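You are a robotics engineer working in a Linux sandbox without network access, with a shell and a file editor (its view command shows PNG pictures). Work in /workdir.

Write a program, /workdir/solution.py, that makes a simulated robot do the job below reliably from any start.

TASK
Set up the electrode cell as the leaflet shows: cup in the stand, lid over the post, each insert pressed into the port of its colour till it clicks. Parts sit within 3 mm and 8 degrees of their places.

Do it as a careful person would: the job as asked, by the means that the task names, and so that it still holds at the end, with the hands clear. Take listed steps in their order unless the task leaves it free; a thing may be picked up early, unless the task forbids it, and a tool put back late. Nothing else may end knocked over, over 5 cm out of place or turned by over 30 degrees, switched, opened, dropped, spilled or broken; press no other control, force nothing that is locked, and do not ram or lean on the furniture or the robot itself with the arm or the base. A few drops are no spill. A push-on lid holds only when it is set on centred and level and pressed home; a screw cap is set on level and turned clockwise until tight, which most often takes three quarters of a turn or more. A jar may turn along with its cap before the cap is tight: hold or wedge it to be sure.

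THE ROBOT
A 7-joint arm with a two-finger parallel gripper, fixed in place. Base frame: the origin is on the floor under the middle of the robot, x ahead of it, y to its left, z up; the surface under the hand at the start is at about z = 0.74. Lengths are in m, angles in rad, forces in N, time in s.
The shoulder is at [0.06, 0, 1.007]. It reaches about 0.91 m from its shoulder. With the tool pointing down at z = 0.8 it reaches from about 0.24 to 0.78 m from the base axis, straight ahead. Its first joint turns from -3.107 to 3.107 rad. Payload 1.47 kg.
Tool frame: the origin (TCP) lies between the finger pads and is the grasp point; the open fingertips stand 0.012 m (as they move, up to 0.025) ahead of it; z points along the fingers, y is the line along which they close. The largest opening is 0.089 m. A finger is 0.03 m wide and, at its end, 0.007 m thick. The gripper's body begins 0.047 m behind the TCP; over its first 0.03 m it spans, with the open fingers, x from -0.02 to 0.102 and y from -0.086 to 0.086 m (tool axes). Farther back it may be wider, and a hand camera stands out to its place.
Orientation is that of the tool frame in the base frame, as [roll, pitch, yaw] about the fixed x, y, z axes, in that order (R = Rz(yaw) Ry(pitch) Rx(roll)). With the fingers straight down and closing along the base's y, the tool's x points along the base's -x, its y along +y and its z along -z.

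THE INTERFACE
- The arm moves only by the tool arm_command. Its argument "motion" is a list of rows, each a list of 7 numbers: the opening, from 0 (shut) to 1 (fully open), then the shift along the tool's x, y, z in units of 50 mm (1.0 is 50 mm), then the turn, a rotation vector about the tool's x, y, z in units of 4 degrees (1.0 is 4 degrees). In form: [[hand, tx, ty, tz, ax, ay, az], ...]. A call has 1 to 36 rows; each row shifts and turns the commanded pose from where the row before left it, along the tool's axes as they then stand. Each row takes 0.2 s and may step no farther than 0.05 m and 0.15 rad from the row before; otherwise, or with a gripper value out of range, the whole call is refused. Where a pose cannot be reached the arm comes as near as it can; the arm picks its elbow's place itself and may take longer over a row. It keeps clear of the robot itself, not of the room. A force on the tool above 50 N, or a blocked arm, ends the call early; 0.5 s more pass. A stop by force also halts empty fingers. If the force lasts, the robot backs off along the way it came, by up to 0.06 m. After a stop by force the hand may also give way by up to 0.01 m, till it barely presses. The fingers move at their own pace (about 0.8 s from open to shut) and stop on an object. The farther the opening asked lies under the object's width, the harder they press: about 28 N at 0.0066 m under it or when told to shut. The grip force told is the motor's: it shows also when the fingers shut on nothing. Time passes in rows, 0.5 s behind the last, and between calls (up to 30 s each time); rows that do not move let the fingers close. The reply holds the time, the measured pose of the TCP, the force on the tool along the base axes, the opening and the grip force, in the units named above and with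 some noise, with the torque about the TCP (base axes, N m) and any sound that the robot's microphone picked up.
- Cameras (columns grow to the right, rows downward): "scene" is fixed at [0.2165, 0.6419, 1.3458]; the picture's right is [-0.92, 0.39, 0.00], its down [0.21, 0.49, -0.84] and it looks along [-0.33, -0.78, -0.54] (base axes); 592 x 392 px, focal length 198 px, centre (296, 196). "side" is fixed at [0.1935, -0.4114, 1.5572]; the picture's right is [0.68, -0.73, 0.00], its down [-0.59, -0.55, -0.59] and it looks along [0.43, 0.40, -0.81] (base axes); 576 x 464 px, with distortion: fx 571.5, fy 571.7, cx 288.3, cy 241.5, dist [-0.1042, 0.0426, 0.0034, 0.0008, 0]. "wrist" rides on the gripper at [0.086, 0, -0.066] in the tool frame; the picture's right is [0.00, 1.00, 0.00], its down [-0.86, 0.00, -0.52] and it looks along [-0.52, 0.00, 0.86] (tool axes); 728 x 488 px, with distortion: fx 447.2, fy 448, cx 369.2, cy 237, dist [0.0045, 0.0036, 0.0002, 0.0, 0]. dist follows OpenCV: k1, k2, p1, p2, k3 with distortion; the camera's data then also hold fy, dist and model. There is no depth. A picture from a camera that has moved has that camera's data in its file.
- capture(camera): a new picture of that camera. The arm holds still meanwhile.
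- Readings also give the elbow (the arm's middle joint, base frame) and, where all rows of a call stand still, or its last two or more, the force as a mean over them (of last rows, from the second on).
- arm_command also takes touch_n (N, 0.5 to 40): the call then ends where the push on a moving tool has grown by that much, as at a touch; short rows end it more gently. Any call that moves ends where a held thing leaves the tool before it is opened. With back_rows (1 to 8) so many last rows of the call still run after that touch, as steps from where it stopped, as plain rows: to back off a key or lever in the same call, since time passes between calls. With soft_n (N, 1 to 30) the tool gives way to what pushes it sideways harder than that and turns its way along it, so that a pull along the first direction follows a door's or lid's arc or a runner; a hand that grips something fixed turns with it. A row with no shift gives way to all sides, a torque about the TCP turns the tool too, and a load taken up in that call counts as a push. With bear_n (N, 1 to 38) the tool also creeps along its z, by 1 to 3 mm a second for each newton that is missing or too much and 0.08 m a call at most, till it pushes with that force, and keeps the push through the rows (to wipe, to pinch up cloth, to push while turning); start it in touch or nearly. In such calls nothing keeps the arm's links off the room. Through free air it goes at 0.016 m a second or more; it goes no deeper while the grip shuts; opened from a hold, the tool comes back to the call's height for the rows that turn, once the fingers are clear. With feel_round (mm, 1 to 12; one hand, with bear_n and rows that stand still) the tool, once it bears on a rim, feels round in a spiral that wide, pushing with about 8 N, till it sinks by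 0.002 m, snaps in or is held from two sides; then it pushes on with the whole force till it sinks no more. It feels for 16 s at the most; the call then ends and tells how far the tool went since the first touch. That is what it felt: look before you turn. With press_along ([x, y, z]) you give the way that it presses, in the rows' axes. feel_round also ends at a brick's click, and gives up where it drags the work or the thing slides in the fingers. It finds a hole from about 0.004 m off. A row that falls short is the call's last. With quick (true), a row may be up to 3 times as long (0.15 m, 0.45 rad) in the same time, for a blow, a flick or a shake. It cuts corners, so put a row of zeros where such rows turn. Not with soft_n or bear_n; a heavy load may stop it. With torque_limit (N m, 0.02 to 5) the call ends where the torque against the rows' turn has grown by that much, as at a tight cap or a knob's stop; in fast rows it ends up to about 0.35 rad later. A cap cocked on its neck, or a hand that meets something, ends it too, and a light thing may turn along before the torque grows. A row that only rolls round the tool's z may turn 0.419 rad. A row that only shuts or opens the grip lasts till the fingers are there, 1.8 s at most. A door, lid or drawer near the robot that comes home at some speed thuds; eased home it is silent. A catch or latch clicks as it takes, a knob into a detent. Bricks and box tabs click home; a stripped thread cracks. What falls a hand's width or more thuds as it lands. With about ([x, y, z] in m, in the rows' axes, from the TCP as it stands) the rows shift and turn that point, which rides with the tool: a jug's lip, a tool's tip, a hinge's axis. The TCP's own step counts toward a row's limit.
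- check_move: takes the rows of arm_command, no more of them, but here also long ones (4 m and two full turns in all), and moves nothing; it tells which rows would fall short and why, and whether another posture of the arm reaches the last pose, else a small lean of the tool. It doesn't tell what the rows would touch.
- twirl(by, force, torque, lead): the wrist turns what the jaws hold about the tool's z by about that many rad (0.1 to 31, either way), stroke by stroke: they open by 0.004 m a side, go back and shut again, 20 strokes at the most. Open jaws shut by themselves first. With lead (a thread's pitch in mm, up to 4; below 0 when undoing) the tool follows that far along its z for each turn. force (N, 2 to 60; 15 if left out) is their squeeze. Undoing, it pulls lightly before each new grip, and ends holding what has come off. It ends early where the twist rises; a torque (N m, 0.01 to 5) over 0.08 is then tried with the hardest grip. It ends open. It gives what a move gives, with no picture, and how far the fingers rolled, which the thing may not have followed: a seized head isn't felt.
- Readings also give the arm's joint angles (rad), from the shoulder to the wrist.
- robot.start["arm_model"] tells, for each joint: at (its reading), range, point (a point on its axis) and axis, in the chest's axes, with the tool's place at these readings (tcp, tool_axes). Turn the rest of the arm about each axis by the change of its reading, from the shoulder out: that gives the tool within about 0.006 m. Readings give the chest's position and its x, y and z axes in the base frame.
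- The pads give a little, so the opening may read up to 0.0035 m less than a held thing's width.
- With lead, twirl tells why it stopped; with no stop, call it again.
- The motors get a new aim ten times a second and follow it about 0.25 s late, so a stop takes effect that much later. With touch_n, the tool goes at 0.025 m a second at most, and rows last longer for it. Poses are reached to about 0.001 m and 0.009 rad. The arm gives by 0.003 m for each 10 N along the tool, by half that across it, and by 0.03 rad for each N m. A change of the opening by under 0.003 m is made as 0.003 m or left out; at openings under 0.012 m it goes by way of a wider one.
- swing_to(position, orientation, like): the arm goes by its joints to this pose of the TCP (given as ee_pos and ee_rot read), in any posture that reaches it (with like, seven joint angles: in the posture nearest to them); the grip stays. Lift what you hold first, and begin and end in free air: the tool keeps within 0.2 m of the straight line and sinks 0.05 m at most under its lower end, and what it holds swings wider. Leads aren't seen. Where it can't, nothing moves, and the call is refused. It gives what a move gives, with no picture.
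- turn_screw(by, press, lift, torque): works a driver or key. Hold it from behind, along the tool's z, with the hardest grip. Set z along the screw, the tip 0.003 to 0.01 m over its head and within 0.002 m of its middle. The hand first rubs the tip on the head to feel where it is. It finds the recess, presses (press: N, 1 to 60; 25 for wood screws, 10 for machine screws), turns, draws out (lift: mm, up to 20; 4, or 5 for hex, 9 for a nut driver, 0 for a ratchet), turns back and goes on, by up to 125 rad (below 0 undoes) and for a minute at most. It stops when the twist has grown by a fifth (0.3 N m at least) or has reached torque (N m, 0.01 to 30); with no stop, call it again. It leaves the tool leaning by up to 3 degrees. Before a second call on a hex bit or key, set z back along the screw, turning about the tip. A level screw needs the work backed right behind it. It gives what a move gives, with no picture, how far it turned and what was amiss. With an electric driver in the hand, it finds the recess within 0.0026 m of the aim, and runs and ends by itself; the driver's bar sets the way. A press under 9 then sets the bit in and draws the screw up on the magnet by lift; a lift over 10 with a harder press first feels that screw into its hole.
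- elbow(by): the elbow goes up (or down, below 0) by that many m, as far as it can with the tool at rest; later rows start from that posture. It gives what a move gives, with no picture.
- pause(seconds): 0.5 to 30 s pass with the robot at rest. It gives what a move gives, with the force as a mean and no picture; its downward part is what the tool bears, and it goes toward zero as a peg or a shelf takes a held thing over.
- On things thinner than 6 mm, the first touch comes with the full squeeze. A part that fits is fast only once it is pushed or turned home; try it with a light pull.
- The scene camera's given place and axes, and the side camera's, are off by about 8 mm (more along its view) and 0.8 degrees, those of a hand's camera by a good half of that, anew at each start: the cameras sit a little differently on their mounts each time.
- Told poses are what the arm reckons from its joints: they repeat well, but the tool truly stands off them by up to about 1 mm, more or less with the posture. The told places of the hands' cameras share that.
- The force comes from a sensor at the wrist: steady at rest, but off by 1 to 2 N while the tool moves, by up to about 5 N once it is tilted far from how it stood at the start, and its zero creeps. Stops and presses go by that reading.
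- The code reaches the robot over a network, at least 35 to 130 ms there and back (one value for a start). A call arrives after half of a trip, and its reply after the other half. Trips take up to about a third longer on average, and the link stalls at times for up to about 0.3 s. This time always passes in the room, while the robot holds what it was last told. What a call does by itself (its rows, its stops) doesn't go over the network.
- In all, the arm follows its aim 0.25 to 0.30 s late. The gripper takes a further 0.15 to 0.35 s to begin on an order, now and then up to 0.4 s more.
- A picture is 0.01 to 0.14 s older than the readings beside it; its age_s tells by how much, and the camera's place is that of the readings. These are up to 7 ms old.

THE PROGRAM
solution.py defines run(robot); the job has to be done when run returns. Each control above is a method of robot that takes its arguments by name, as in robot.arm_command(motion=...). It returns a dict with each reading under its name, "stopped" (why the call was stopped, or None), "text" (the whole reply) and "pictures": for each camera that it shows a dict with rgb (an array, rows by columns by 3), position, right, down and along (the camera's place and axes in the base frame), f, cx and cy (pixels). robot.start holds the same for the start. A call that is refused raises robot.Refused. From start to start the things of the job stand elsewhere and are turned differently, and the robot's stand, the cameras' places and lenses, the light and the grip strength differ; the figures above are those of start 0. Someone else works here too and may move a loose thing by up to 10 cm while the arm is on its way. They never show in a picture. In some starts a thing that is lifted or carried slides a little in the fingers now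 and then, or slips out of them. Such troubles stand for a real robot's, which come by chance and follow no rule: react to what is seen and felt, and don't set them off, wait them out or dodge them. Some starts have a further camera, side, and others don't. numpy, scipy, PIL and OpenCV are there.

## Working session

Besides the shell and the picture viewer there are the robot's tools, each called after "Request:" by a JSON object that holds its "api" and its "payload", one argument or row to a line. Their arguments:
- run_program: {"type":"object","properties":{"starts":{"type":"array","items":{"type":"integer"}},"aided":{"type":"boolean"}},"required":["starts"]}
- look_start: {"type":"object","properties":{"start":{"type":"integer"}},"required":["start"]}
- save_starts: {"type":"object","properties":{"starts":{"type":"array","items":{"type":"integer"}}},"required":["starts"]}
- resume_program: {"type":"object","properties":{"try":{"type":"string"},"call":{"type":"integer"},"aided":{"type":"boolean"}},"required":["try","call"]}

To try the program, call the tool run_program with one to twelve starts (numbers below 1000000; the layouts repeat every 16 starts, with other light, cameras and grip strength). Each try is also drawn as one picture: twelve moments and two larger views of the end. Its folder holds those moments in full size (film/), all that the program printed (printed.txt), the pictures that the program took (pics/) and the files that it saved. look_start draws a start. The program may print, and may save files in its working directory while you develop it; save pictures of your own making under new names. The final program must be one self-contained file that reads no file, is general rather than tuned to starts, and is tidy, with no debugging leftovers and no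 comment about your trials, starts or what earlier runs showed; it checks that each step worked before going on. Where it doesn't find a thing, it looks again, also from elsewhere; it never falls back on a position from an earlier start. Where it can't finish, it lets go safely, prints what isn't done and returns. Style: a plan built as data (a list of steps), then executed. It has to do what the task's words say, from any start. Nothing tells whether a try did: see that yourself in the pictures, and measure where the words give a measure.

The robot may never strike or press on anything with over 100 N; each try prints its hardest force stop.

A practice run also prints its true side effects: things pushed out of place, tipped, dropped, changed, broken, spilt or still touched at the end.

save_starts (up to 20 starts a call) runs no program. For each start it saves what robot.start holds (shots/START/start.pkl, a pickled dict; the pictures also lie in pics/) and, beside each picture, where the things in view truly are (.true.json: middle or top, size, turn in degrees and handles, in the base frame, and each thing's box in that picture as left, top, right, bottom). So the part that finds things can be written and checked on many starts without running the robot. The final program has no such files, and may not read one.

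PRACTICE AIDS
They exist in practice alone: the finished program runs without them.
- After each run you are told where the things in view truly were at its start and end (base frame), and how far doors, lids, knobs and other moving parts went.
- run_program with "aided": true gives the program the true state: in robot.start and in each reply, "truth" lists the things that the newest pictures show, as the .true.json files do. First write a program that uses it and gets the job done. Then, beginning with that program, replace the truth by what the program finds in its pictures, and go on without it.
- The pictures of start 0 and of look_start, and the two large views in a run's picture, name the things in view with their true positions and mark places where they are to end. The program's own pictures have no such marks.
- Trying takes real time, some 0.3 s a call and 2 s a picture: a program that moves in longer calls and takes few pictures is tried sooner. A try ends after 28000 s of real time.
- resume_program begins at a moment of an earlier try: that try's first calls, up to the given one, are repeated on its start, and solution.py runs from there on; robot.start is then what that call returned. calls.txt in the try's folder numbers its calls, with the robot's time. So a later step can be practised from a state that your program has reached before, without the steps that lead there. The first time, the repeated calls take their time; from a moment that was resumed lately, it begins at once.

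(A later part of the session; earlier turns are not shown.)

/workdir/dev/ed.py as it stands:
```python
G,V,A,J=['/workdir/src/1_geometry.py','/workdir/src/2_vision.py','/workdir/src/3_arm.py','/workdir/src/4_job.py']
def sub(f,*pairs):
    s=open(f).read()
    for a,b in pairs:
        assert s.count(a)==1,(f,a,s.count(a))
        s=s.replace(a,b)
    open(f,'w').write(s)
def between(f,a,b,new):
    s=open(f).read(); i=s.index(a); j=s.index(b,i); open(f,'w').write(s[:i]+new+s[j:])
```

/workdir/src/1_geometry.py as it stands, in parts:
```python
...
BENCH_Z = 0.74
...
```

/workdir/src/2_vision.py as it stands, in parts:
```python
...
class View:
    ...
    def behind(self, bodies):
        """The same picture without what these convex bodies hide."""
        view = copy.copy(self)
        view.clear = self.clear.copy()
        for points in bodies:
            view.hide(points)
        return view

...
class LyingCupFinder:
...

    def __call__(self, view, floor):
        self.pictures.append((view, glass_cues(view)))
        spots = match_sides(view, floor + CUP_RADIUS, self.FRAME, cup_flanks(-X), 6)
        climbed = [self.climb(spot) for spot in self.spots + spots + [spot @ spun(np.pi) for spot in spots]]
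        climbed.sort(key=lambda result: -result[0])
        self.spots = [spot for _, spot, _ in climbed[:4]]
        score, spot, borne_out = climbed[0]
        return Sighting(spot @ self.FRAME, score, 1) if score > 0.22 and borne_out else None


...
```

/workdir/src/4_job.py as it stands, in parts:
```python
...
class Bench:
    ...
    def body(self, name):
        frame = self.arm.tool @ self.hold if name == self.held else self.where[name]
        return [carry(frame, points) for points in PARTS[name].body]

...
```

```bash
cd /workdir; sed -n 1,430p src/4_job.py
```

```text
# ---------------------------------------------------------------- how each part is handled
# body: convex sets of points; rest_z: the height of its origin where it is kept; width: as
# the jaws read it; opening: the jaws round it; top, floor: the fingers take it between these
# heights, as deep as one of depths; twists: the ways the jaws may face, None for any; lift:
# what draws it clear; hovers: the heights over its seat from which the aim is checked.

Part = namedtuple("Part", "body rest_z width opening top floor depths twists lift hovers",
                  defaults=[None] * 8)
ALL_ROUND = np.arange(24) * np.pi / 12
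LEANS = (0, 0.15, 0.3, 0.45, 0.6, -0.15, -0.3)
PRESS_OPENING, PRESS_FORCE = 0.006, 44


def plate_points():
    side = np.linspace(-PLATE_HALF, PLATE_HALF, 12)
    return box(side, side + PLATE_SHIFT, (0,))


def rack_points():
    """The rack's top and its base, from the middle hole; x runs along the row."""
    top = box(np.linspace(-0.098, 0.098, 20), (-0.0145, 0, 0.0145), (-0.01,))
    base = box(np.linspace(-0.105, 0.105, 25), np.linspace(-0.04, 0.04, 10), (BOARD_HEIGHT - RACK_HEIGHT,))
    return np.vstack([top, base])


def insert_part(insert):
    body = [rod(HEAD_RADIUS, 0, insert.head), rod(0.002, insert.head, insert.head + insert.pin),
            rod(insert.stem_radius, -insert.stem, 0)]
    return Part(body, BENCH_Z + RACK_HEIGHT, 0.013, 0.021, insert.head, 0.002, (0.020, 0.016, 0.012, 0.009),
                None, insert.stem + 0.015, (insert.stem + 0.008,))


PARTS = {
    "stand": Part([plate_points(), rod(RING_OUTER, 0, RING_HEIGHT), rod(POST_RADIUS, 0, POST_HEIGHT, POST_OFFSET * Y)],
                  BENCH_Z + PLATE_HEIGHT),
    "cup": Part([rod(CUP_RADIUS, -CUP_HEIGHT, 0)], BENCH_Z + BOARD_HEIGHT + CUP_HEIGHT,
                0.055, 0.072, 0, -0.045, (0.024,), None, 0.04, (0.11, 0.033)),
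    "lid": Part([np.vstack([rod(LID_RADIUS, -LID_HEIGHT, 0), rod(TAB_RADIUS, -LID_FLANGE, 0, POST_OFFSET * Y)])],
                BENCH_Z + BOARD_HEIGHT + LID_HEIGHT, 0.058, 0.072, 0, -0.0165, (0.015, 0.012, 0.010, 0.008),
                [side + off for side in (np.pi / 2, -np.pi / 2) for off in (0, 0.2, -0.2, 0.38, -0.38)],
                0.04, (0.035,)),
    **{colour: insert_part(insert) for colour, insert in INSERTS.items()},
}

# A fallen part is first carried to a free spot, then taken again there and turned with the hand.
# middle, end: where along it the fingertips go for the one and the other; lean: of the hand before
# the turn; gap: from the fingertips to the floor; swing: the turn after which it is let go.
Rescue = namedtuple("Rescue", "middle end lean gap opening swing")
RESCUES = {
    "cup": Rescue(-0.035, -0.025, -0.35, 0.013, 0.08, np.pi / 2),
    "lid": Rescue(0, -0.007, -0.45, 0.001, 0.076, 1.85),
    **{colour: Rescue(part.head / 2, part.head + 0.003, 0, 0.001, 0.03, None) for colour, part in INSERTS.items()},
}
# The leans of the hand over a fallen part, each with how far from the pads' middle the part then lies.
LOW_GRIPS = [(0, 0), (0, 0.009), (0, -0.009), (0.15, -0.003), (0.3, -0.009), (0.45, -0.011), (0.6, -0.011),
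             (-0.15, 0.003), (-0.3, 0.009)]
# With no room at its sides, a fallen part is taken lengthwise: by its ends, or the lid by its plug.
# How much wider it is that way, where its middle is, and how much higher the fingertips stay.
LENGTHWISE = {"cup": (CUP_HEIGHT - PARTS["cup"].width, -CUP_HEIGHT / 2, 0),
              "lid": (2 * CUP_BORE - PARTS["lid"].width, 0, LID_FLANGE),
              "black": (INSERTS["black"].head + INSERTS["black"].stem - PARTS["black"].width, 0, 0)}


def grips_of(part):
    """Each way to hold a part, as the tool's pose in the part's frame, with a cost."""
    fingers, grips = np.array(finger_boxes(part.width)), []
    for twist, lean, depth in itertools.product(part.twists or (0,), LEANS, part.depths):
        axes = hand_axes(twist, lean)
        behind = fingertip(part.width) - depth / 2 * np.cos(lean)
        grip = pose((part.top - depth / 2) * UP - behind * axes[:, 2], axes)
        if lowest(grip, fingers) >= part.floor:
            askew = abs(np.cos(twist)) if part.twists else 0
            grips.append((grip, 2 * abs(lean) + askew + 0.35 * (part.depths[0] / depth - 1) ** 2))
    return grips


def grip_on_fallen(name, place, axes, extra=0.0, ledge=0.0):
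    """The tool's pose in a fallen part's frame, fingertips at that place as it lies and just over the floor."""
    width = PARTS[name].width + extra
    tool = pose(place - (fingertip(width) - 0.005) * axes[:, 2], axes)
    rise = RESCUES[name].gap + ledge - lowest(tool, np.array(finger_boxes(width)))
    return inverse(lying(name)) @ shifted(tool, rise * UP)


def grips_on_fallen(name, extra, middle, ledge):
    """Each way to take a fallen part across its middle or, that much wider, lengthwise, with a cost."""
    twists = (np.pi / 2, -np.pi / 2) if extra else (0, np.pi)
    rolls, grips = (0,) if extra or name == "lid" else (0, 0.12, -0.12, 0.24, -0.24), []
    for (lean, aside), twist, roll in itertools.product(LOW_GRIPS, twists, rolls):
        axes = turn(roll * X) @ hand_axes(twist, lean)
        cost = 2 * abs(lean) + 30 * abs(aside) + 4 * abs(roll) + 1.2 * bool(extra)
        grips.append((grip_on_fallen(name, middle * X - aside * axes[:, 0], axes, extra, ledge), cost))
    return grips


def presses_of(insert):
    """Each way to set the fingertips on an insert's head, astride its pin; leaning, they use a corner."""
    presses = []
    for lean in (0, 0.15, 0.3, 0.45):
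        axes = hand_axes(0, lean)
        touch = np.array([-0.013 * (lean > 0), 0, fingertip(PRESS_OPENING)])
        presses.append((pose(insert.head * UP - axes @ touch, axes), 3 * lean))
    return presses


def facings(name, frame, grip):
    """The tool poses of a grip on a part in this pose: all round it, if it is round."""
    return [frame @ spun(spin) @ grip for spin in ((0,) if PARTS[name].twists else ALL_ROUND)]


def hides(points, target, eye):
    """Whether any of these points, well above the target, lies by the line of sight to it."""
    offsets = points[points[:, 2] > target[2] + 0.012] - target
    return bool((np.linalg.norm(np.cross(offsets, unit(eye - target)), axis=1) < 0.007).any())


def with_shadows(points):
    """These points and all below them: what a hand that comes straight down has to keep out of."""
    columns = np.vstack([points - depth * UP for depth in np.arange(0, 0.16, 0.01)])
    columns = columns[columns[:, 2] > BENCH_Z]
    return columns[np.unique(np.round(columns / (0.003, 0.003, 0.01)), axis=0, return_index=True)[1]]


def penalty(share):
    """The cost of using up this share of a margin."""
    return max(share, 0) ** 2 + 20 * max(share - 1, 0)


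def cheapest(options, near, liking=0.05):
    """The tool pose of least cost, with a liking for one that is turned as near is."""
    def total(option):
        angle = angle_between(option[0], near)
        return option[1] + liking * angle + min(angle, 0.1)

    return min(options, key=total)[0]


def stands_on_head(name, frame):
    """A stopper that seems upright, with no room for its stem under it, is upside down and has to be tipped over."""
    return name == "black" and not has_fallen(frame) and frame[2, 3] < BENCH_Z + INSERTS[name].stem - 0.004


def is_sideways(tool):
    return tool[2, 2] > -0.7


# ---------------------------------------------------------------- what is known of the parts

# Places on the bench to look at when a part is missing: x, y and the camera's yaw.
LOOKOUTS = [(0.62, 0.33, 0), (0.66, 0.07, 0), (0.65, -0.19, 0), (0.70, -0.32, 0.9), (0.72, 0.0, 1.2), (0.68, 0.3, -1.2),
            (0.52, 0.48, -0.9), (0.38, 0.3, -1.2), (0.42, 0.05, 0), (0.4, -0.2, 1.2), (0.48, -0.42, 0)]
# The yaws and leans from which a part's last place is looked at.
SIDES = [(0, 0.45), (1.3, -0.1), (2.5, -0.1), (-1.3, -0.1), (-2.5, -0.1)]
ABOVE_ALL = BENCH_Z + 0.2
# A pose of this cost is plainly in something, out of reach or tried in vain.
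HOPELESS = 18


class Bench:
    """Keeps track of the parts by the wrist camera, and moves the hand among them."""

    def __init__(self, robot):
        self.arm = Arm(robot)
        self.where, self.fell, self.seated = {}, {}, []
        self.rack, self.refuted, self.blocked = np.zeros((0, 3)), [], []
        self.find_lying_cup = LyingCupFinder()
        self.held = self.grasp = self.hold = None
        self.felt = False

    def body(self, name):
        frame = self.arm.tool @ self.hold if name == self.held else self.where[name]
        return [carry(frame, points) for points in PARTS[name].body]

    def outline(self, name):
        if name == "stand":
            return partial(stand_outline, empty="cup" not in self.seated)
        if name == "lid":
            return partial(lid_outline, filled=self.seated)
        return cup_outline if name == "cup" else partial(head_outline, name)

    def seat(self, name):
        """The pose in which a part belongs."""
        if name in INSERTS:
            return self.where["lid"] @ port(name)
        stand = self.where["stand"]
        if name == "cup":
            return pose(carry(stand, CUP_HEIGHT * UP))
        place = np.array([*self.where["cup"][:2, 3], stand[2, 3] + CUP_HEIGHT + LID_FLANGE])
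        post = carry(stand, POST_OFFSET * Y) - place
        return shifted(spun(np.arctan2(-post[0], post[1])), place)

    def opening_for(self, name):
        """How far the jaws open round a part: wider round an insert that has dropped back and may sway."""
        if has_fallen(self.where[name]):
            return RESCUES[name].opening
        return PARTS[name].opening + 0.016 * (name in INSERTS and name in self.fell)

    def riders(self, name):
        """The seated parts that stand on this one."""
        if name == "stand":
            return self.seated
        return self.seated[self.seated.index(name) + 1:] if name in self.seated and name not in INSERTS else []

    # ---- seeing

    def unhidden(self, name, view):
        """The view without the pixels in which a held or seated part stands before this one."""
        bodies = [points for rider in self.riders(name) if rider != "cup" for points in self.body(rider)[:2]]
        return view.behind(bodies + (self.body(self.held) if self.held else []))

    def track(self, name, view):
        """Fits a part near where it was last seen."""
        if name not in self.where:
            return None
        outline, slack = self.outline(name), 0.9
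        spread = {"stand": UPRIGHT, "cup": ROUND, "lid": FREE}.get(name, STANDING)
        if has_fallen(self.where[name]):
            outline, spread, slack = partial(fallen_outline, name), {"cup": ROLLED, "lid": FREE}.get(name, LYING), 1.8
        sightings = [fit([view], outline, self.where[name], spread, reaches, slack=slack)
                     for reaches in ((3, 2, 2), (9, 5, 3, 2))]
        note("track", name, *sightings)
        return best_of(sightings, 0.55, {"stand": 60, "lid": 100}.get(name, 35))

    def is_likely(self, name, frame):
        """Whether a part can be there: unlike a drawn one, an insert has the bench, the rack or the lid under it."""
        place = frame[:3, 3]
        if any(other == name and distance(frame, tried) < 0.015 for other, tried in self.refuted):
            return False
        if name not in INSERTS or place[2] < BENCH_Z + 0.05 or not len(self.rack):
            return place[0] > 0.25 and np.linalg.norm(place[:2]) < 0.87
        on_lid = distance(frame, self.where["lid"]) < 0.05 and place[2] > self.where["lid"][2, 3] - 0.01
        return on_lid or np.linalg.norm(self.rack - place, axis=1).min() < (0.03 if name in self.fell else 0.13)

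    def search(self, name, view):
        """Looks for a part anywhere in the picture; one that has been lost may be at its seat or lie fallen."""
        finder = {"stand": partial(find_stand, outline=self.outline("stand")), "cup": find_cup,
                  "lid": find_lid}.get(name) or partial(find_standing, colour=name)
        chances = [(finder, PARTS[name].rest_z)]
        if name in self.fell and name != "stand":
            chances.append((finder, self.seat(name)[2, 3]))
            if name in INSERTS:
                chances.insert(1, (partial(finder, spread=SWAYING), PARTS[name].rest_z))
            else:
                chances.append((self.find_lying_cup if name == "cup" else find_upturned_lid, BENCH_Z + 0.003))
        elif name in INSERTS and "lid" in self.where:
            view = view.behind(self.body("lid"))
        for find, z in chances:
            seen = find(view, z)
            if seen and self.is_likely(name, seen.frame):
                return seen
        return None

    def sight(self, name, view):
        """Looks for a part in one picture and notes where it is; tells whether it was there."""
        seen = self.track(name, self.unhidden(name, view))
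        if name in self.seated:
            if not seen and self.sight("stand", view):
                seen = self.track(name, self.unhidden(name, view))
        elif not seen or seen.support < 0.8:
            found = self.search(name, self.unhidden(name, view))
            seen = best_of(filter(None, [seen, found]), 0.65, 0) or found
            note("search", name, seen)
        if not seen:
            return False
        for rider in self.riders(name) if name != "cup" else []:
            self.where[rider] = seen.frame @ inverse(self.where[name]) @ self.where[rider]
        self.where[name] = seen.frame
        return True

    def look_at(self, x, y, yaw, lean=0.45):
        """A picture of this place on the bench, from high above all things."""
        arm = self.arm
        if arm.is_wound() and self.bottom(arm.tool)[2] > ABOVE_ALL - 0.02:
            arm.unwind()
        with suppress(Blocked):
            self.travel(self.raised(arm.viewpoint(np.array([x, y, BENCH_Z]), yaw, lean, 0.42), ABOVE_ALL))
        if not self.held and arm.opening < 0.06:
            arm.grip(FULL_OPENING)
        return arm.look()

    def sight_loose(self, name, view):
        """Looks for a lost insert on the bench, the rack and the lid, with a second picture from a little aside."""
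        arm = self.arm
        self.where.pop(name, None)
        with suppress(Blocked):
            arm.go(turned_about(arm.aim, arm.shoulder, np.copysign(0.12, -arm.aim[1, 3]) * UP))
        views = [view, arm.look()]
        for floor in (BENCH_Z + 0.008, PARTS[name].rest_z, self.seat(name)[2, 3]):
            seen = find_loose(views, floor, name) if distance(view.camera, views[1].camera) > 0.03 else None
            note("loose", name, floor, seen)
            if seen and self.is_likely(name, seen.frame):
                self.where[name] = seen.frame
                return True
        return False

    def locate(self, name):
        """Finds a part round its last place, else anywhere on the bench. Gives the view."""
        place, self.find_lying_cup = self.where.get(name, self.fell.get(name)), LyingCupFinder()
        last = [] if place is None else [(*place[:2, 3], *angles) for angles in SIDES]
        for lookout in last + LOOKOUTS:
            view = self.look_at(*lookout)
            if name in INSERTS and name in self.fell and self.sight_loose(name, view) or self.sight(name, view):
                return view
        self.refuted.clear()
        if last:
            self.fell[name] = place
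        raise Trouble(f"the {name} was not found")

    def measure_hold(self, view):
        """Sees how the held part sits in the fingers: as it was grasped, unless it has plainly slid or swung."""
        name, tool = self.held, self.arm.tool
        if not self.still_holding():
            raise Trouble(f"the {name} has left the fingers")
        if name in INSERTS:
            place = (tool @ self.hold)[:3, 3]
            view = view.behind([self.body(other)[0] for other in self.riders("lid")
                                if (self.where[other][:3, 3] - place) @ tool[:3, 0] > 0])
        outline = partial(insert_outline, name) if name in INSERTS else self.outline(name)
        firm, loose = {"cup": (ROUND, ROUND), "lid": (FREE, FREE)}.get(name, (HELD, SLID))
        grasped = tool @ self.grasp
        seen = fit([view], outline, grasped, firm, (4, 2, 2), slack=1.6)
        slid = [shifted(grasped, -fall * UP) for fall in ([0] if self.felt else np.arange(-0.006, 0.018, 0.0015))]
        swung = [turned_about(guess, carry(tool, 0.015 * UP), pitch * tool[:3, 1])
                 for guess in slid[::4] for pitch in np.arange(-0.5, 0.51, 0.05)]
        for lead, guesses, spread, reaches in ((0.1, slid, firm, (3, 2, 2)),
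                                               (0.12 if self.felt else 0.28, swung, loose, (7, 4, 2))):
            if seen.support < min(1 - lead, 0.85):
                other = max((fit([view], outline, guess, spread, reaches, slack=1.6) for guess in guesses),
                            key=lambda s: s.support)
                note("slid?", seen, other)
                if other.support > max(seen.support + lead, 0.65):
                    seen, self.grasp = other, inverse(tool) @ other.frame
        note("hold", name, "moved", *_change(tool @ self.hold, seen.frame), seen._replace(frame=inverse(tool) @ seen.frame))
        if seen.support > 0.55:
            self.hold = inverse(tool) @ seen.frame

    def still_holding(self):
        if self.held and (self.arm.opening < 0.75 * PARTS[self.held].width or self.arm.reading["finger_force"] < 8):
            self.lose(self.held)
        return self.held is not None

    def lose(self, name):
        self.fell[name], self.held = self.arm.tool, None
        del self.where[name]

    # ---- moving

    def obstacles(self, without=None):
        points = [points for name in self.where if name not in (without, self.held) for points in self.body(name)]
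        return np.vstack(points + [self.rack])

    def bottom(self, tool):
        """The lowest point of the hand and what it holds, at this pose."""
        points = [box(*ranges) for ranges in hand_boxes(self.arm.opening)]
        if self.held:
            points += [carry(self.hold, part) for part in PARTS[self.held].body]
        points = carry(tool, np.vstack(points))
        return points[np.argmin(points[:, 2])]

    def raised(self, tool, z):
        """The pose lifted till nothing hangs below z, and tipped if the reach asks it."""
        for _ in range(2):
            rise = z - self.bottom(tool)[2]
            if rise < 0.001:
                break
            tool = shifted(tool, rise * UP)
            tool = self.arm.within_reach(tool, self.bottom(tool))
        return tool

    def safe_height(self, start, target):
        """How high the hand and its load have to pass between these poses."""
        way, points = (target - start)[:2, 3], self.obstacles()
        if is_sideways(start) or is_sideways(target):
            return points[:, 2].max() + 0.05
        offsets = points[:, :2] - start[:2, 3]
        apart = np.linalg.norm(offsets - np.outer(np.clip(offsets @ way / (way @ way + 1e-9), 0, 1), way), axis=1)
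        tops = points[:, 2] + np.where(apart < 0.09, 0.018, np.where(apart < 0.14, -0.02, -1))
        return tops.max(initial=BENCH_Z + 0.06)

    def travel(self, target, height=0.0):
        """Goes up, over whatever is near the way, and feels its way down to the target."""
        arm, start, step = self.arm, self.arm.aim, 0.025 if self.held else 0.04
        if np.linalg.norm((target - start)[:2, 3]) > 0.01 or angle_between(start, target) > 0.1:
            height = max(height, self.safe_height(start, target))
            over = self.raised(start, height)
            if over is not start:
                arm.go(over, step)
            arm.go(self.raised(target, height), step)
        above = arm.aim
        if above[2, 3] - target[2, 3] > 0.004 and arm.feel_to(target, 8, 0.005):
            self.blocked.append(target)
            arm.go(above, step)
            raise Trouble("something is in the hand's way")
        arm.go(target, step)

    def skirt_rack(self, goal):
        """Carries the held part round the front of the rack, over free bench, till it is abreast of the goal."""
        arm, front = self.arm, self.obstacles()[:, 0].min() - 0.07
        for frame in (arm.aim, goal):
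            place = np.array([front, frame[1, 3], arm.aim[2, 3]])
            way = arm.within_reach(pose(place, frame[:3, :3]), place)
            self.travel(self.raised(way, self.safe_height(arm.aim, way)))

    # ---- choosing poses: each ways_to... gives tool poses with their costs

    def rated(self, tools, opening, lift, without, watched=None):
        """Rates tool poses by the arm's strain, the room round the hand and the view of a watched point."""
        boxes, points = hand_boxes(opening), self.obstacles(without)
        near = np.linalg.norm(points[:, :2] - tools[0][:2, 3], axis=1) < (0.35 if is_sideways(tools[0]) else 0.16)
        points = points[near]
        solid = with_shadows(points) if without in self.fell else points

        def cost(tool):
            strain = max(self.arm.strain(tool), self.arm.strain(shifted(tool, lift * UP)))
            gap = min(clearance(tool, boxes, solid), lowest(tool, boxes[6:]) - BENCH_Z)
            tried = sum(np.exp(-(angle_between(tool, other) / 0.5) ** 2) for other in self.blocked
                        if np.linalg.norm((tool - other)[:2, 3]) < 0.04)
            hidden = watched is not None and hides(points, watched, (tool @ self.arm.mount.seat)[:3, 3] + lift * UP)
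            from_behind, sunk = max(-tool[0, 2] - 0.3, 0), max(BENCH_Z - lowest(tool, boxes), 0)
            folded = max(self.arm.posture(tool).spare - 0.21, 0) if is_sideways(tool) else 0
            return (penalty(strain) + penalty((0.006 - gap) / 0.0045) + 0.3 * penalty(1 - gap / 0.025) + 4 * tried
                    + 0.8 * hidden + 10 * from_behind + 1000 * sunk + 80 * folded)

        return [(tool, cost(tool)) for tool in tools]

    def ways_to_place(self, name, grip=None):
        part, seat = PARTS[name], self.seat(name)
        tools = facings(name, seat, inverse(self.hold) if grip is None else grip)
```

```bash
cd /workdir; sed -n 430,830p src/4_job.py
```

```text
        tools = facings(name, seat, inverse(self.hold) if grip is None else grip)
        return self.rated(tools, part.opening, part.hovers[-1], name, seat[:3, 3] if name in INSERTS else None)

    def ways_to_pick(self, name):
        """Where the hand cannot get at a part, that sighting is set aside and the part is looked for anew."""
        options = self.ways_to_rescue(name) if has_fallen(self.where[name]) else self.ways_to_lift(name)
        if min(cost for _, cost in options) > HOPELESS:
            self.fell[name] = self.where.pop(name)
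            self.refuted.append((name, self.fell[name]))
            raise Trouble(f"the hand has no room to take the {name}")
        return options

    def ways_to_lift(self, name):
        """Grips are rated both where the part is and where it has to go."""
        part, frame, options = PARTS[name], self.where[name], []
        grips = grips_of(part)
        if name == "lid" and abs(frame[2, 0]) > 0.3:
            grips += [(turned_about(grip, -0.006 * UP, np.copysign(tip, frame[2, 0]) * Y), cost + tip)
                      for grip, cost in grips for tip in (0.15, 0.3)]
        for grip, cost in sorted(grips, key=lambda option: option[1]):
            if options and cost > min(total for _, total in options) + 0.2:
                break
            cost += min(there for _, there in self.ways_to_place(name, grip))
            rated = self.rated(facings(name, frame, grip), self.opening_for(name), max(part.lift, 0.05), name)
            options += [(tool, cost + here) for tool, here in rated]
        return options

    def ways_to_rescue(self, name):
        """Behind the row of parts the leaflet may be near: there the hand keeps before a slope like it."""
        rescue, frame, options = RESCUES[name], self.where[name], []
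        if self.at_work_spot(name):
            return [(frame @ grip_on_fallen(name, rescue.end * X, hand_axes(0, rescue.lean)), 0)]
        slope = pose(frame[:3, 3] + 0.015 * X, turn(-1.05 * Y))
        wary = frame[0, 3] > self.where["stand"][0, 3] + 0.1
        for way in filter(None, [(0, rescue.middle, 0), LENGTHWISE.get(name)]):
            grips, opening = grips_on_fallen(name, *way), min(rescue.opening + way[0], FULL_OPENING)
            rated, boxes = self.rated([frame @ grip for grip, _ in grips], opening, 0.05, name), hand_boxes(opening)
            options += [(tool, cost + here + 150 * wary * max(-lowest(inverse(slope) @ tool, boxes), 0))
                        for (_, cost), (tool, here) in zip(grips, rated)]
        return options

    def ways_to_press(self, colour):
        return [(tool, cost + here) for press, cost in presses_of(INSERTS[colour])
                for tool, here in self.rated(facings(colour, self.seat(colour), press), PRESS_OPENING, 0.035, colour)]

    def work_spot(self, name):
        """A free place on the bench before the row of parts; its x points to the robot's right."""
        x = min(self.where["stand"][0, 3] - 0.22, self.obstacles(name)[:, 0].min() - 0.11)
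        place = np.array([max(x, 0.33), np.interp(x, (0.33, 0.46), (0.33, 0.15)), BENCH_Z])
        return shifted(spun(self.arm.bearing(place) - np.pi / 2), place)

    def at_work_spot(self, name):
        off = inverse(self.work_spot(name)) @ self.where[name] @ inverse(lying(name))
        return np.linalg.norm(off[:2, 3]) < 0.07 and abs(off[2, 3]) < 0.012 and angle_between(off, np.eye(4)) < 0.5

    def approach(self, names, ways, back, known=False):
        """Brings the hand to back() short of the best of ways(), till a last look confirms that pose.

        What the hand hides from there is looked at from above instead; known tells that this was done.
        """
        arm, name, opening = self.arm, names[0], self.arm.hand * FULL_OPENING
        goal, astray = cheapest(ways(), arm.aim), name in self.fell and name not in self.seated and not self.held
        for liking in (0.05, 0.05, 0.3, 1, 3, 3, 3, 3):
            self.travel(shifted(goal, back()), ABOVE_ALL * astray)
            view = arm.look()
            if self.held:
                self.measure_hold(view)
            if not self.sight(name, view) and not known:
                view, known = self.locate(name), True
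                arm.grip(opening)
            for other in names[1:]:
                self.sight(other, view)
            goal = cheapest(ways(), goal, liking)
            hover = shifted(goal, back())
            note("approach", names, 1000 * (hover - arm.tool)[:3, 3], np.degrees(angle_between(hover, arm.tool)), goal, arm.posture(goal), min(c for _, c in ways()))
            near, aligned = (0.006, 0.08) if astray else (0.003, 0.03)
            if distance(hover, arm.tool) < near and angle_between(hover, arm.tool) < aligned:
                arm.move(hover)
                return goal
        raise Trouble(f"the {name} is seen in ever other places")


# ---------------------------------------------------------------- the job

# Views of the lid for calibration: yaw, lean, range and how far beside the lid the camera aims.
CALIBRATION_VIEWS = [(0, 0.3, 0.3, 0.13), (1.3, 0.65, 0.23, 0), (2.2, -0.2, 0.24, 0), (0, 0.6, 0.23, 0),
                     (0, 0.05, 0.22, 0), (-2.2, -0.2, 0.24, 0), (-1.3, 0.65, 0.23, 0), (0, 0.3, 0.3, -0.13)]
# Where a part is tried in turn when it does not go in: ahead of its seat and aside, as the jaws face.
TRIED_OFFSETS = [0 * X, 0 * X, *(0.0025 * spoke(np.radians([0, 180, 60, 240, 120, 300]))), 0.005 * X, -0.005 * X]


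class Job(Bench):
    """The actions on the parts."""

    def __init__(self, robot):
        super().__init__(robot)
        self.clicked = []

    # ---- handling

    def pick(self, name):
        arm, part = self.arm, PARTS[name]
        if name in INSERTS and name not in self.where:
            arm.move(shifted(arm.aim, 0.04 * UP))
            self.sight(name, arm.look())
        if name not in self.where:
            self.locate(name)

        def back():
            return 0.05 * (UP if has_fallen(self.where[name]) else self.where[name][:3, 2])

        arm.grip(self.opening_for(name))
        goal = self.approach([name], partial(self.ways_to_pick, name), back)
        hover, fallen = shifted(goal, back()), has_fallen(self.where[name])
        lengthwise = fallen and abs((lying(name) @ inverse(self.where[name]) @ goal)[0, 1]) > 0.7
        extra = LENGTHWISE[name][0] if lengthwise else 0
        width, opening = part.width + extra, self.opening_for(name) + extra
        if abs(arm.opening - opening) > 0.003:
            arm.grip(opening)
        if not (self.feel_for_floor(name, goal, width) if fallen and name != "cup" else not arm.feel_to(goal, 4)):
            self.blocked.append(goal)
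            arm.go(hover)
            raise Trouble(f"the hand met something on its way to the {name}")
        rest = arm.force
        arm.grip(0)
        if abs(arm.opening - width) > 0.004:
            self.blocked.append(goal)
            self.refuted.append((name, self.where[name]))
            arm.grip(opening)
            arm.go(hover)
            raise Trouble(f"the fingers did not close on the {name}")
        hold = inverse(arm.tool) @ self.where[name]
        if not part.twists and not lengthwise:
            across, along = np.copysign(1, hold[1, 1]) * Y, unit(hold[:3, 2] * (1, 0, 1))
            hold[:3, :3] = np.column_stack([np.cross(across, along), across, along])
        if not lengthwise:
            hold[1, 3] = 0
        self.held, self.grasp, self.hold, self.felt = name, hold, hold, False
        if name in INSERTS and name not in self.fell:
            self.rack = np.vstack([self.rack, self.where[name][:3, 3] - 0.01 * UP])
        arm.go(shifted(arm.aim, (0.04 if fallen else part.lift) * UP), 0.01)
        note("load", name, rest[2] - arm.force[2])
        if name in INSERTS and not fallen and rest[2] - arm.force[2] > 1.5 and self.still_holding():
            self.blocked.append(goal)
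            arm.feel_to(goal, 6)
            self.let_go(opening, 0.05 * UP)
            raise Trouble(f"the {name} insert takes something along")
        if not fallen or name in INSERTS and self.at_work_spot(name):
            self.measure_hold(arm.look())

    def feel_for_floor(self, name, goal, width):
        """Sets the open fingertips on what a fallen part lies on and backs off; tells whether that was near."""
        arm, rescue = self.arm, RESCUES[name]
        closing = fingertip(width) - fingertip(arm.opening)
        met = arm.feel_to(shifted(goal, -0.015 * UP), 3, 0.003)
        rise = (rescue.gap + closing * -goal[2, 2]) * met
        off = arm.tool[2, 3] + rise - goal[2, 3]
        note("floor", name, met, 1000 * off, arm.force)
        if off > 0.012:
            return False
        self.where[name] = shifted(self.where[name], off * UP)
        arm.move(shifted(arm.aim, rise * UP))
        return True

    def let_go(self, opening, away):
        """Opens round the held part and draws away from it."""
        arm, name = self.arm, self.held
        arm.release(opening)
        in_port = name in INSERTS and name in self.seated
        self.where[name], self.held = self.seat(name) if in_port else arm.tool @ self.hold, None
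        arm.go(shifted(arm.aim, away), 0.01)

    def set_down(self, frame, opening):
        """Sets the held part on the bench, turned as this frame, or crosswise if the wrist asks it."""
        goal = frame @ inverse(self.hold)
        if not is_sideways(goal) and abs(self.arm.posture(goal).roll) > 2.6:
            goal = turned_about(goal, frame[:3, 3], np.pi / 2 * UP)
        goal = shifted(goal, (BENCH_Z - self.bottom(goal)[2]) * UP)
        self.travel(shifted(goal, 0.02 * UP), ABOVE_ALL - 0.06)
        self.arm.feel_to(shifted(goal, -0.02 * UP), 3, 0.003)
        note("set down", self.held, 1000 * (self.arm.tool - goal)[:3, 3], self.arm.posture(goal))
        self.let_go(max(opening, self.arm.opening + 0.015), -0.06 * goal[:3, 2])

    def fetch(self, name):
        """Takes a part so that it can go into its place; one that has fallen is righted first."""
        for _ in range(6):
            if self.held != name:
                self.pick(name)
            spot, rescue = self.work_spot(name), RESCUES[name]
            if stands_on_head(name, self.where[name]):
                self.set_down(spot @ pose(rotation=hand_axes(0, 0.75)) @ self.hold, rescue.opening)
                self.lose(name)
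            elif not has_fallen(self.where[name]):
                return
            elif not self.at_work_spot(name):
                self.set_down(spot @ lying(name), rescue.opening)
            elif name in INSERTS:
                return
            else:
                self.set_down(spot @ pose(rotation=turn(-rescue.swing * Y)) @ lying(name), FULL_OPENING)
                self.lose(name)
        raise Trouble(f"the {name} could not be righted")

    def lower(self, goal):
        """Lowers the held part toward its seat; tells whether it came to rest there."""
        arm, rest, clicks = self.arm, self.arm.force, self.arm.clicks
        for _ in range(4):
            met = arm.feel_to(shifted(arm.aim, (goal[2, 3] - 0.015 - arm.aim[2, 3]) * UP), 3.5, 0.003)
            before = arm.tool
            note("lower", 1000 * (arm.tool - goal)[:3, 3], met)
            if met:
                arm.press(rest, 8, 0.003)
            note("lower", 1000 * (arm.tool - goal)[:3, 3], arm.force - rest)
            if not met or arm.clicks > clicks or before[2, 3] - arm.tool[2, 3] < 0.002:
                break
        return met and arm.tool[2, 3] - goal[2, 3] < (0.008 if self.held in INSERTS else 0.004)

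    def take_touch(self):
        """An insert's tip has met the lid beside its port: that tells how far down it sits in the fingers."""
        frame = self.arm.tool @ self.hold
        gap = carry(frame, -INSERTS[self.held].stem * UP)[2] - self.where["lid"][2, 3]
        note("touch", gap * 1000)
        if abs(gap) < 0.012:
            self.grasp = self.hold = inverse(self.arm.tool) @ shifted(frame, -gap * UP)
            self.felt = True

    def place(self, name):
        arm, part, bases = self.arm, PARTS[name], {"cup": ["stand"], "lid": ["stand", "cup"]}.get(name, ["lid"])
        if name == "black" and name not in self.fell:
            self.skirt_rack(cheapest(self.ways_to_place(name), arm.aim))
        for number, offset in enumerate(TRIED_OFFSETS):
            for height in part.hovers[-1:] if number else part.hovers:
                goal = self.approach(bases, partial(self.ways_to_place, name), lambda: height * UP, number > 0)
            goal = shifted(goal, turn(heading(goal) * UP) @ offset)
            hover, clicks = shifted(goal, height * UP), arm.clicks
            if offset.any():
                arm.move(hover)
            if self.lower(goal):
                self.seated.append(name)
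                self.clicked += [name] * (arm.clicks > clicks)
                return self.let_go(part.opening, 0.05 * UP)
            if name in INSERTS:
                self.take_touch()
            arm.go(hover, 0.01)
        raise Trouble(f"the {name} does not go into its place")

    def in_place(self, name):
        """Looks whether the cup or the lid sits as it should."""
        view = self.arm.look()
        seen = self.sight(name, view if self.sight("stand", view) else self.locate("stand"))
        off = inverse(self.seat(name)) @ self.where[name]
        note("in place", name, seen, *_change(np.eye(4), off))
        square = tilt(off) < 0.13 if name == "cup" else tilt(off) < 0.08 and abs(heading(off)) < 0.1
        return seen and square and np.linalg.norm(off[:3, 3]) < 0.003

    def take_stock(self, views):
        for name in PARTS:
            seen = best_of(filter(None, [self.search(name, view) for view in views]), 0, 0)
            note("stock", name, seen)
            if seen:
                self.where[name] = seen.frame

    def calibrate_camera(self):
        arm, views, lids, told = self.arm, [], [], self.arm.mount.seat
        for yaw, lean, range_, beside in CALIBRATION_VIEWS:
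            point = self.where["lid"][:3, 3]
            self.travel(arm.viewpoint(point + beside * spoke(arm.bearing(point) + np.pi / 2), yaw, lean, range_))
            view = arm.look()
            if self.sight("lid", view):
                views.append(view)
                lids.append(self.where["lid"])
        seen = calibrate(views, lids) if len(views) >= 6 else None
        note("mount", inverse(told) @ arm.mount.seat, seen)
        if not seen or seen.support < 0.6:
            arm.mount.seat = told
            raise Trouble("the views of the lid do not agree")
        return seen.frame

    # ---- the steps

    def get_bearings(self):
        """Finds all parts and, on the lid, how the camera sits on the hand."""
        self.arm.raise_elbow()
        views = [self.look_at(*lookout) for lookout in LOOKOUTS[:3]]
        self.take_stock(views)
        if "lid" not in self.where:
            self.locate("lid")
        lid = self.calibrate_camera()
        self.take_stock(views)
        self.where["lid"] = lid
        for name in PARTS:
            if name not in self.where:
                self.locate(name)
        first, last = self.where["black"][:3, 3], self.where["green"][:3, 3]
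        along = unit(last - first)
        self.rack = (first + last) / 2 + rack_points() @ np.array([along, np.cross(UP, along), UP])

    def put(self, name):
        """Puts a part in its place."""
        if name not in self.seated:
            self.fetch(name)
            self.place(name)
        if name not in INSERTS and not self.in_place(name):
            self.seated.remove(name)
            self.lose(name)
            raise Trouble(f"the {name} does not sit as it should")

    def press_home(self, colour):
        """Presses a seated insert with the fingertips till it clicks."""
        arm = self.arm
        self.put(colour)
        if colour in self.clicked:
            return
        arm.grip(PRESS_OPENING)
        goal = self.approach(["lid"], partial(self.ways_to_press, colour), lambda: 0.035 * UP)
        hover, rest, clicks = shifted(goal, 0.035 * UP), arm.force, arm.clicks
        met = arm.feel_to(shifted(goal, -0.005 * UP), 3.5, 0.003)
        note("press", colour, 1000 * (arm.tool - goal)[:3, 3], met)
        if met and arm.tool[2, 3] - goal[2, 3] < 0.008:
            arm.press(rest, PRESS_FORCE, 0.01)
        note("press", colour, 1000 * (arm.tool - goal)[:3, 3], arm.force - rest, arm.clicks - clicks)
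        if arm.reading["finger_force"] > 5:
            arm.release(PARTS[colour].opening)
        arm.go(hover, 0.01)
        if not met:
            self.seated.remove(colour)
            self.lose(colour)
        if arm.clicks == clicks:
            raise Trouble(f"the {colour} insert did not click")
        self.clicked.append(colour)

    def withdraw(self):
        """Takes the hand clear and has a last look at the cell."""
        self.arm.grip(FULL_OPENING)
        self.look_at(*self.where["stand"][:2, 3], 0)
        if not self.in_place("lid"):
            raise Trouble("the lid is not seen in its place")

    # ---- after trouble

    def regroup(self, trouble):
        """Where the arm did not get through, it notes the pose, draws up and back and takes its usual posture."""
        arm = self.arm
        self.still_holding()
        if isinstance(trouble, Blocked):
            self.blocked.append(arm.tool)
            with suppress(Trouble):
                arm.go(self.raised(arm.aim, ABOVE_ALL))
                arm.go(shifted(arm.aim, min(0.5 - arm.aim[0, 3], 0) * X))
            if self.bottom(arm.tool)[2] > ABOVE_ALL - 0.02:
                arm.unwind()

    def give_up(self):
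        """Sets a held part down, where it was taken from or else on the bench, and takes the hand clear."""
        arm, name = self.arm, self.held
        if self.still_holding():
            part, frame = PARTS[name], self.where[name]
            if has_fallen(frame):
                self.set_down(self.work_spot(name) @ lying(name), RESCUES[name].opening)
            else:
                tools = facings(name, frame, inverse(self.hold))
                goal = cheapest(self.rated(tools, part.opening, part.lift, name), arm.aim)
                self.travel(shifted(goal, part.lift * UP))
                arm.feel_to(shifted(goal, -0.015 * UP), 3.5, 0.003)
                self.let_go(part.opening, 0.05 * UP)
        arm.go(self.raised(arm.aim, ABOVE_ALL))


Step = namedtuple("Step", "goal action arguments")
PLAN = [
    Step("parts found and camera calibrated", Job.get_bearings, ()),
    Step("cup in the stand", Job.put, ("cup",)),
    Step("lid over the post", Job.put, ("lid",)),
    *[step for colour in INSERTS for step in (Step(f"{colour} insert in its port", Job.put, (colour,)),
                                              Step(f"{colour} insert clicked home", Job.press_home, (colour,)))],
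    Step("hand clear and cell checked", Job.withdraw, ()),
]
TRIES = 10


def run(robot):
    job = Job(robot)
    for number, step in enumerate(PLAN):
        for _ in range(TRIES):
            try:
                step.action(job, *step.arguments)
                print(f"done: {step.goal}")
                break
            except Trouble as trouble:
                print(f"{step.goal}: {trouble}")
                job.regroup(trouble)
        else:
            print("not done: " + "; ".join(left.goal for left in PLAN[number:]))
            with suppress(Trouble):
                job.give_up()
            return
```

```bash
cd /workdir; cat dev/t_cups4.py dev/cups.py dev/mk_resume.py dev/x_drop.py dev/build.sh dev/clean.py
```

```text
from cups import *
from multiprocessing import Pool
import time
C=pickle.load(open('/workdir/dev/cups.pkl','rb'))
def one(c):
    f=S.LyingCupFinder(); row=[]; t=time.process_time(); V=[view_of(d) for _,d in c['views']]; hits=0
    for k,v in enumerate(V):
        s=f(v,.743)
        if s:
            row.append(f"{k}:{s.support:.2f}({1000*np.linalg.norm(S.carry(s.frame,-.035*S.UP)-c['centre']):.0f}mm {np.degrees(np.arccos(np.clip(s.frame[:3,2]@c['frame'][:3,2],-1,1))):.0f})"); hits+=1
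            if hits==2: break
    return f"{c['run']} {(time.process_time()-t)/(k+1):.1f}s "+' '.join(row)
if __name__=='__main__':
    for r in Pool(2).imap(one,C,1): print(r)
import sys,glob,pickle,types,numpy as np,cv2
sys.path.insert(0,'/workdir')
import solution as S
RUNS='012_start32 012_start33 012_start38 012_start44 015_start79 016_start80 016_start82 016_start86 016_start88 016_start95 026_start301 029_start330 033_start353 033_start359'.split()
def view_of(d):
    p=dict(d); p['rgb']=cv2.imdecode(d['rgb'],1)
    tool=S.pose(d['ee_pos'],S.Rotation.from_euler('xyz',d['ee_rot']).as_matrix())
    return S.View(p,types.SimpleNamespace(seat=d['seat']),tool,d['grip_width'])
def cases():
    out=[]
    for r in RUNS:
        cur=None
        for f in sorted(glob.glob(f'/workdir/runs/{r}/v*.pkl'))[:75]:
            d=pickle.load(open(f,'rb')); j=d.get('job',{})
            if 'cup' not in j.get('fell',{}) or j.get('held'): continue
            c=[t for t in d.get('truth') or [] if 'cup' in t['name']]
            if c and (cur is None or np.linalg.norm(np.array(c[0]['centre'])-cur['centre'])>.0025):
                if cur is not None and len(cur['views'])==0: out.pop()
                cur=dict(run=r,centre=np.array(c[0]['centre']),tilt=c[0]['tilt'],yaw=c[0]['yaw'],views=[]); out.append(cur)
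            if cur is not None and len(cur['views'])<16: cur['views'].append((int(f[-7:-4]),d))
    return [c for c in out if abs(c['tilt']-90)<12]
if __name__=='__main__':
    C=cases(); good=[]
    for c in C:
        V=[view_of(d) for _,d in c['views']]
        def at(a): return S.shifted(S.spun(a),c['centre'])@S.pose(S.CUP_HEIGHT/2*S.X,S.lying('cup')[:3,:3])
        def out(eye):
            r=S.cup_silhouette(eye); r[:,9:]=0; return r
        s=max((S.fit(V,out,at(a),S.ROLLED*(1,.1,.1,.3,1,1),(4,3),slack=1.5) for a in np.arange(36)*np.pi/18),key=lambda s:s.support)
        c['frame']=s.frame; print(c['run'],c['centre'],len(V),c['yaw'],round(np.degrees(np.arctan2(s.frame[1,2],s.frame[0,2]))),round(s.support,2),s.count,np.round(1000*(S.carry(s.frame,-.035*S.UP)-c['centre']),1))
    pickle.dump(C,open('/workdir/dev/cups.pkl','wb'))
# mk_resume.py run view part -> hook that restores the job state of that view and runs the steps of that part
import sys,pickle,base64
run,n,part=sys.argv[1:4]
d=pickle.load(open(f'/workdir/runs/{run}/v{int(n):03d}.pkl','rb'))
blob=base64.b64encode(pickle.dumps((d['job'],d['seat']))).decode()
print(f'''
def _dev_run(robot):
    import base64
    state, seat = _pickle.loads(base64.b64decode("{blob}"))
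    robot.start = dict(robot.start, pictures=robot._r.capture(camera='wrist')['pictures']); _N[0] += 1
    job = Job(robot); vars(job).update(state); job.arm.mount.seat = seat; job.arm.hand = 0.0
    mine = [i for i, s in enumerate(PLAN) if s.arguments == ("{part}",)]
    del PLAN[mine[-1] + 1:], PLAN[:mine[0]]
    globals()['Job'] = lambda robot: job
    _run(robot)
''')

def _plan_drops():
    kind = _RNG.choice(_KINDS)
    for name in kind.split('+'):
        _DROPS[name] = _RNG.uniform(*{'cup': (.08, .3), 'lid': (.13, .3)}.get(name, (.1, .22) if name != 'black' else (.1, .3)))
    note("PLANNED", dict(_DROPS))
    last = kind.split('+')[-1]
    del PLAN[max(i for i, s in enumerate(PLAN) if s.arguments == (last,)) + 1:]
def _dev_run(robot): _plan_drops(); _run(robot)
cd /workdir; cat src/[1-9]_*.py > solution.py; python3 -m py_compile solution.py
import glob,re,ast,builtins
src=''.join(open(f).read() for f in sorted(glob.glob('/workdir/src/[1-8]_*.py')))
out=''.join(l for l in src.splitlines(True) if not re.match(r'\s*note\(',l))
open('/workdir/solution.py','w').write(out)
tree=ast.parse(out)
for i,l in enumerate(out.splitlines(),1):
    if len(l)>120: print('long',i,len(l),l.strip()[:70])
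names=[n.id for n in ast.walk(tree) if isinstance(n,ast.Name) and isinstance(n.ctx,ast.Load)]+[n.attr for n in ast.walk(tree) if isinstance(n,ast.Attribute) and isinstance(n.ctx,ast.Load)]
defs=set()
for n in ast.walk(tree):
    if isinstance(n,(ast.FunctionDef,ast.ClassDef)): defs.add(n.name)
    elif isinstance(n,ast.Name) and isinstance(n.ctx,ast.Store): defs.add(n.id)
    elif isinstance(n,ast.Attribute) and isinstance(n.ctx,ast.Store): defs.add(n.attr)
    elif isinstance(n,ast.alias): defs.add(n.asname or n.name)
print('unused',sorted(d for d in defs if d not in names and not d.startswith('_')))
for f in ast.walk(tree):
    if isinstance(f,ast.FunctionDef):
        st={n.id for n in ast.walk(f) if isinstance(n,ast.Name) and isinstance(n.ctx,ast.Store)}|{a.arg for a in f.args.args}
        ld={n.id for n in ast.walk(f) if isinstance(n,ast.Name) and isinstance(n.ctx,ast.Load)}
        if st-ld-{'_','self'}: print('unused local',f.name,st-ld)
alld=defs|{a.arg for n in ast.walk(tree) if isinstance(n,ast.arguments) for a in n.args+([n.vararg] if n.vararg else [])+([n.kwarg] if n.kwarg else [])}|{n.name for n in ast.walk(tree) if isinstance(n,ast.ExceptHandler)}
print('undefined',sorted({n.id for n in ast.walk(tree) if isinstance(n,ast.Name)}-alld-set(dir(builtins))))
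print(len(out.splitlines()),'lines')
```

```bash
cd /workdir; cat > /tmp/e.py <<'EOF'
import sys; sys.path.insert(0,'/workdir/dev')
from ed import *
sub(J,('''            else:
                chances.append((self.find_lying_cup if name == "cup" else find_upturned_lid, BENCH_Z + 0.003))
''','''            elif name == "cup":
                chances.append((partial(self.find_lying_cup, others=self.body("lid")), BENCH_Z + 0.003))
            else:
                chances.append((find_upturned_lid, BENCH_Z + 0.003))
'''))
sub(V,('''    def __call__(self, view, floor):
        self.pictures.append''','''    def __call__(self, view, floor, others):
        view = view.behind(others)
        self.pictures.append'''))
EOF
python3 /tmp/e.py; sh dev/build.sh
sed -i 's/s=f(v,.743)/s=f(v,.743,[S.carry(c["views"][k][1]["job"]["where"]["lid"],p) for p in S.PARTS["lid"].body])/' dev/t_cups4.py; cd dev; time python3 t_cups4.py
```

```text
012_start32 0.9s 1:0.30(7mm 1) 2:0.35(7mm 1)
012_start33 0.7s 1:0.37(2mm 1)
012_start33 1.0s 1:0.33(1mm 180) 2:0.34(1mm 180)
012_start38 0.9s 1:0.32(2mm 1) 2:0.36(3mm 1)
012_start44 1.0s 3:0.25(3mm 2) 4:0.25(4mm 2)
015_start79 1.0s 2:0.44(1mm 0) 4:0.51(3mm 1)
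016_start80 1.1s 1:0.28(3mm 1) 3:0.37(3mm 1)
016_start82 1.0s 1:0.45(1mm 2) 2:0.49(1mm 2)
016_start82 0.8s 1:0.28(1mm 2) 2:0.38(1mm 1)
016_start82 0.8s 1:0.30(1mm 3) 2:0.39(1mm 3)
016_start82 0.8s 1:0.28(1mm 1) 2:0.36(1mm 1)
016_start86 1.5s 
016_start88 1.1s 1:0.30(3mm 178) 2:0.38(2mm 180)
016_start88 0.7s 1:0.22(1mm 178) 2:0.30(1mm 178)
016_start88 0.8s 1:0.28(1mm 2) 2:0.37(1mm 2)
016_start88 0.8s 1:0.43(1mm 177) 2:0.44(1mm 177)
016_start88 0.8s 1:0.26(4mm 2) 2:0.38(1mm 2)
016_start95 1.1s 1:0.30(1mm 3) 2:0.35(1mm 3)
016_start95 1.0s 1:0.27(1mm 3) 2:0.32(1mm 3)
026_start301 0.9s 1:0.45(2mm 3) 2:0.43(1mm 1)
026_start301 0.9s 1:0.31(2mm 179) 2:0.34(2mm 179)
029_start330 1.2s 1:0.36(1mm 2) 2:0.39(1mm 2)
029_start330 0.8s 1:0.26(2mm 1) 2:0.26(3mm 1)
033_start353 1.3s 5:0.27(4mm 0) 11:0.35(1mm 0)
033_start359 1.2s 4:0.30(2mm 179) 5:0.33(2mm 179)
real	1m3.065s
user	1m51.272s
sys	0m1.242s
```

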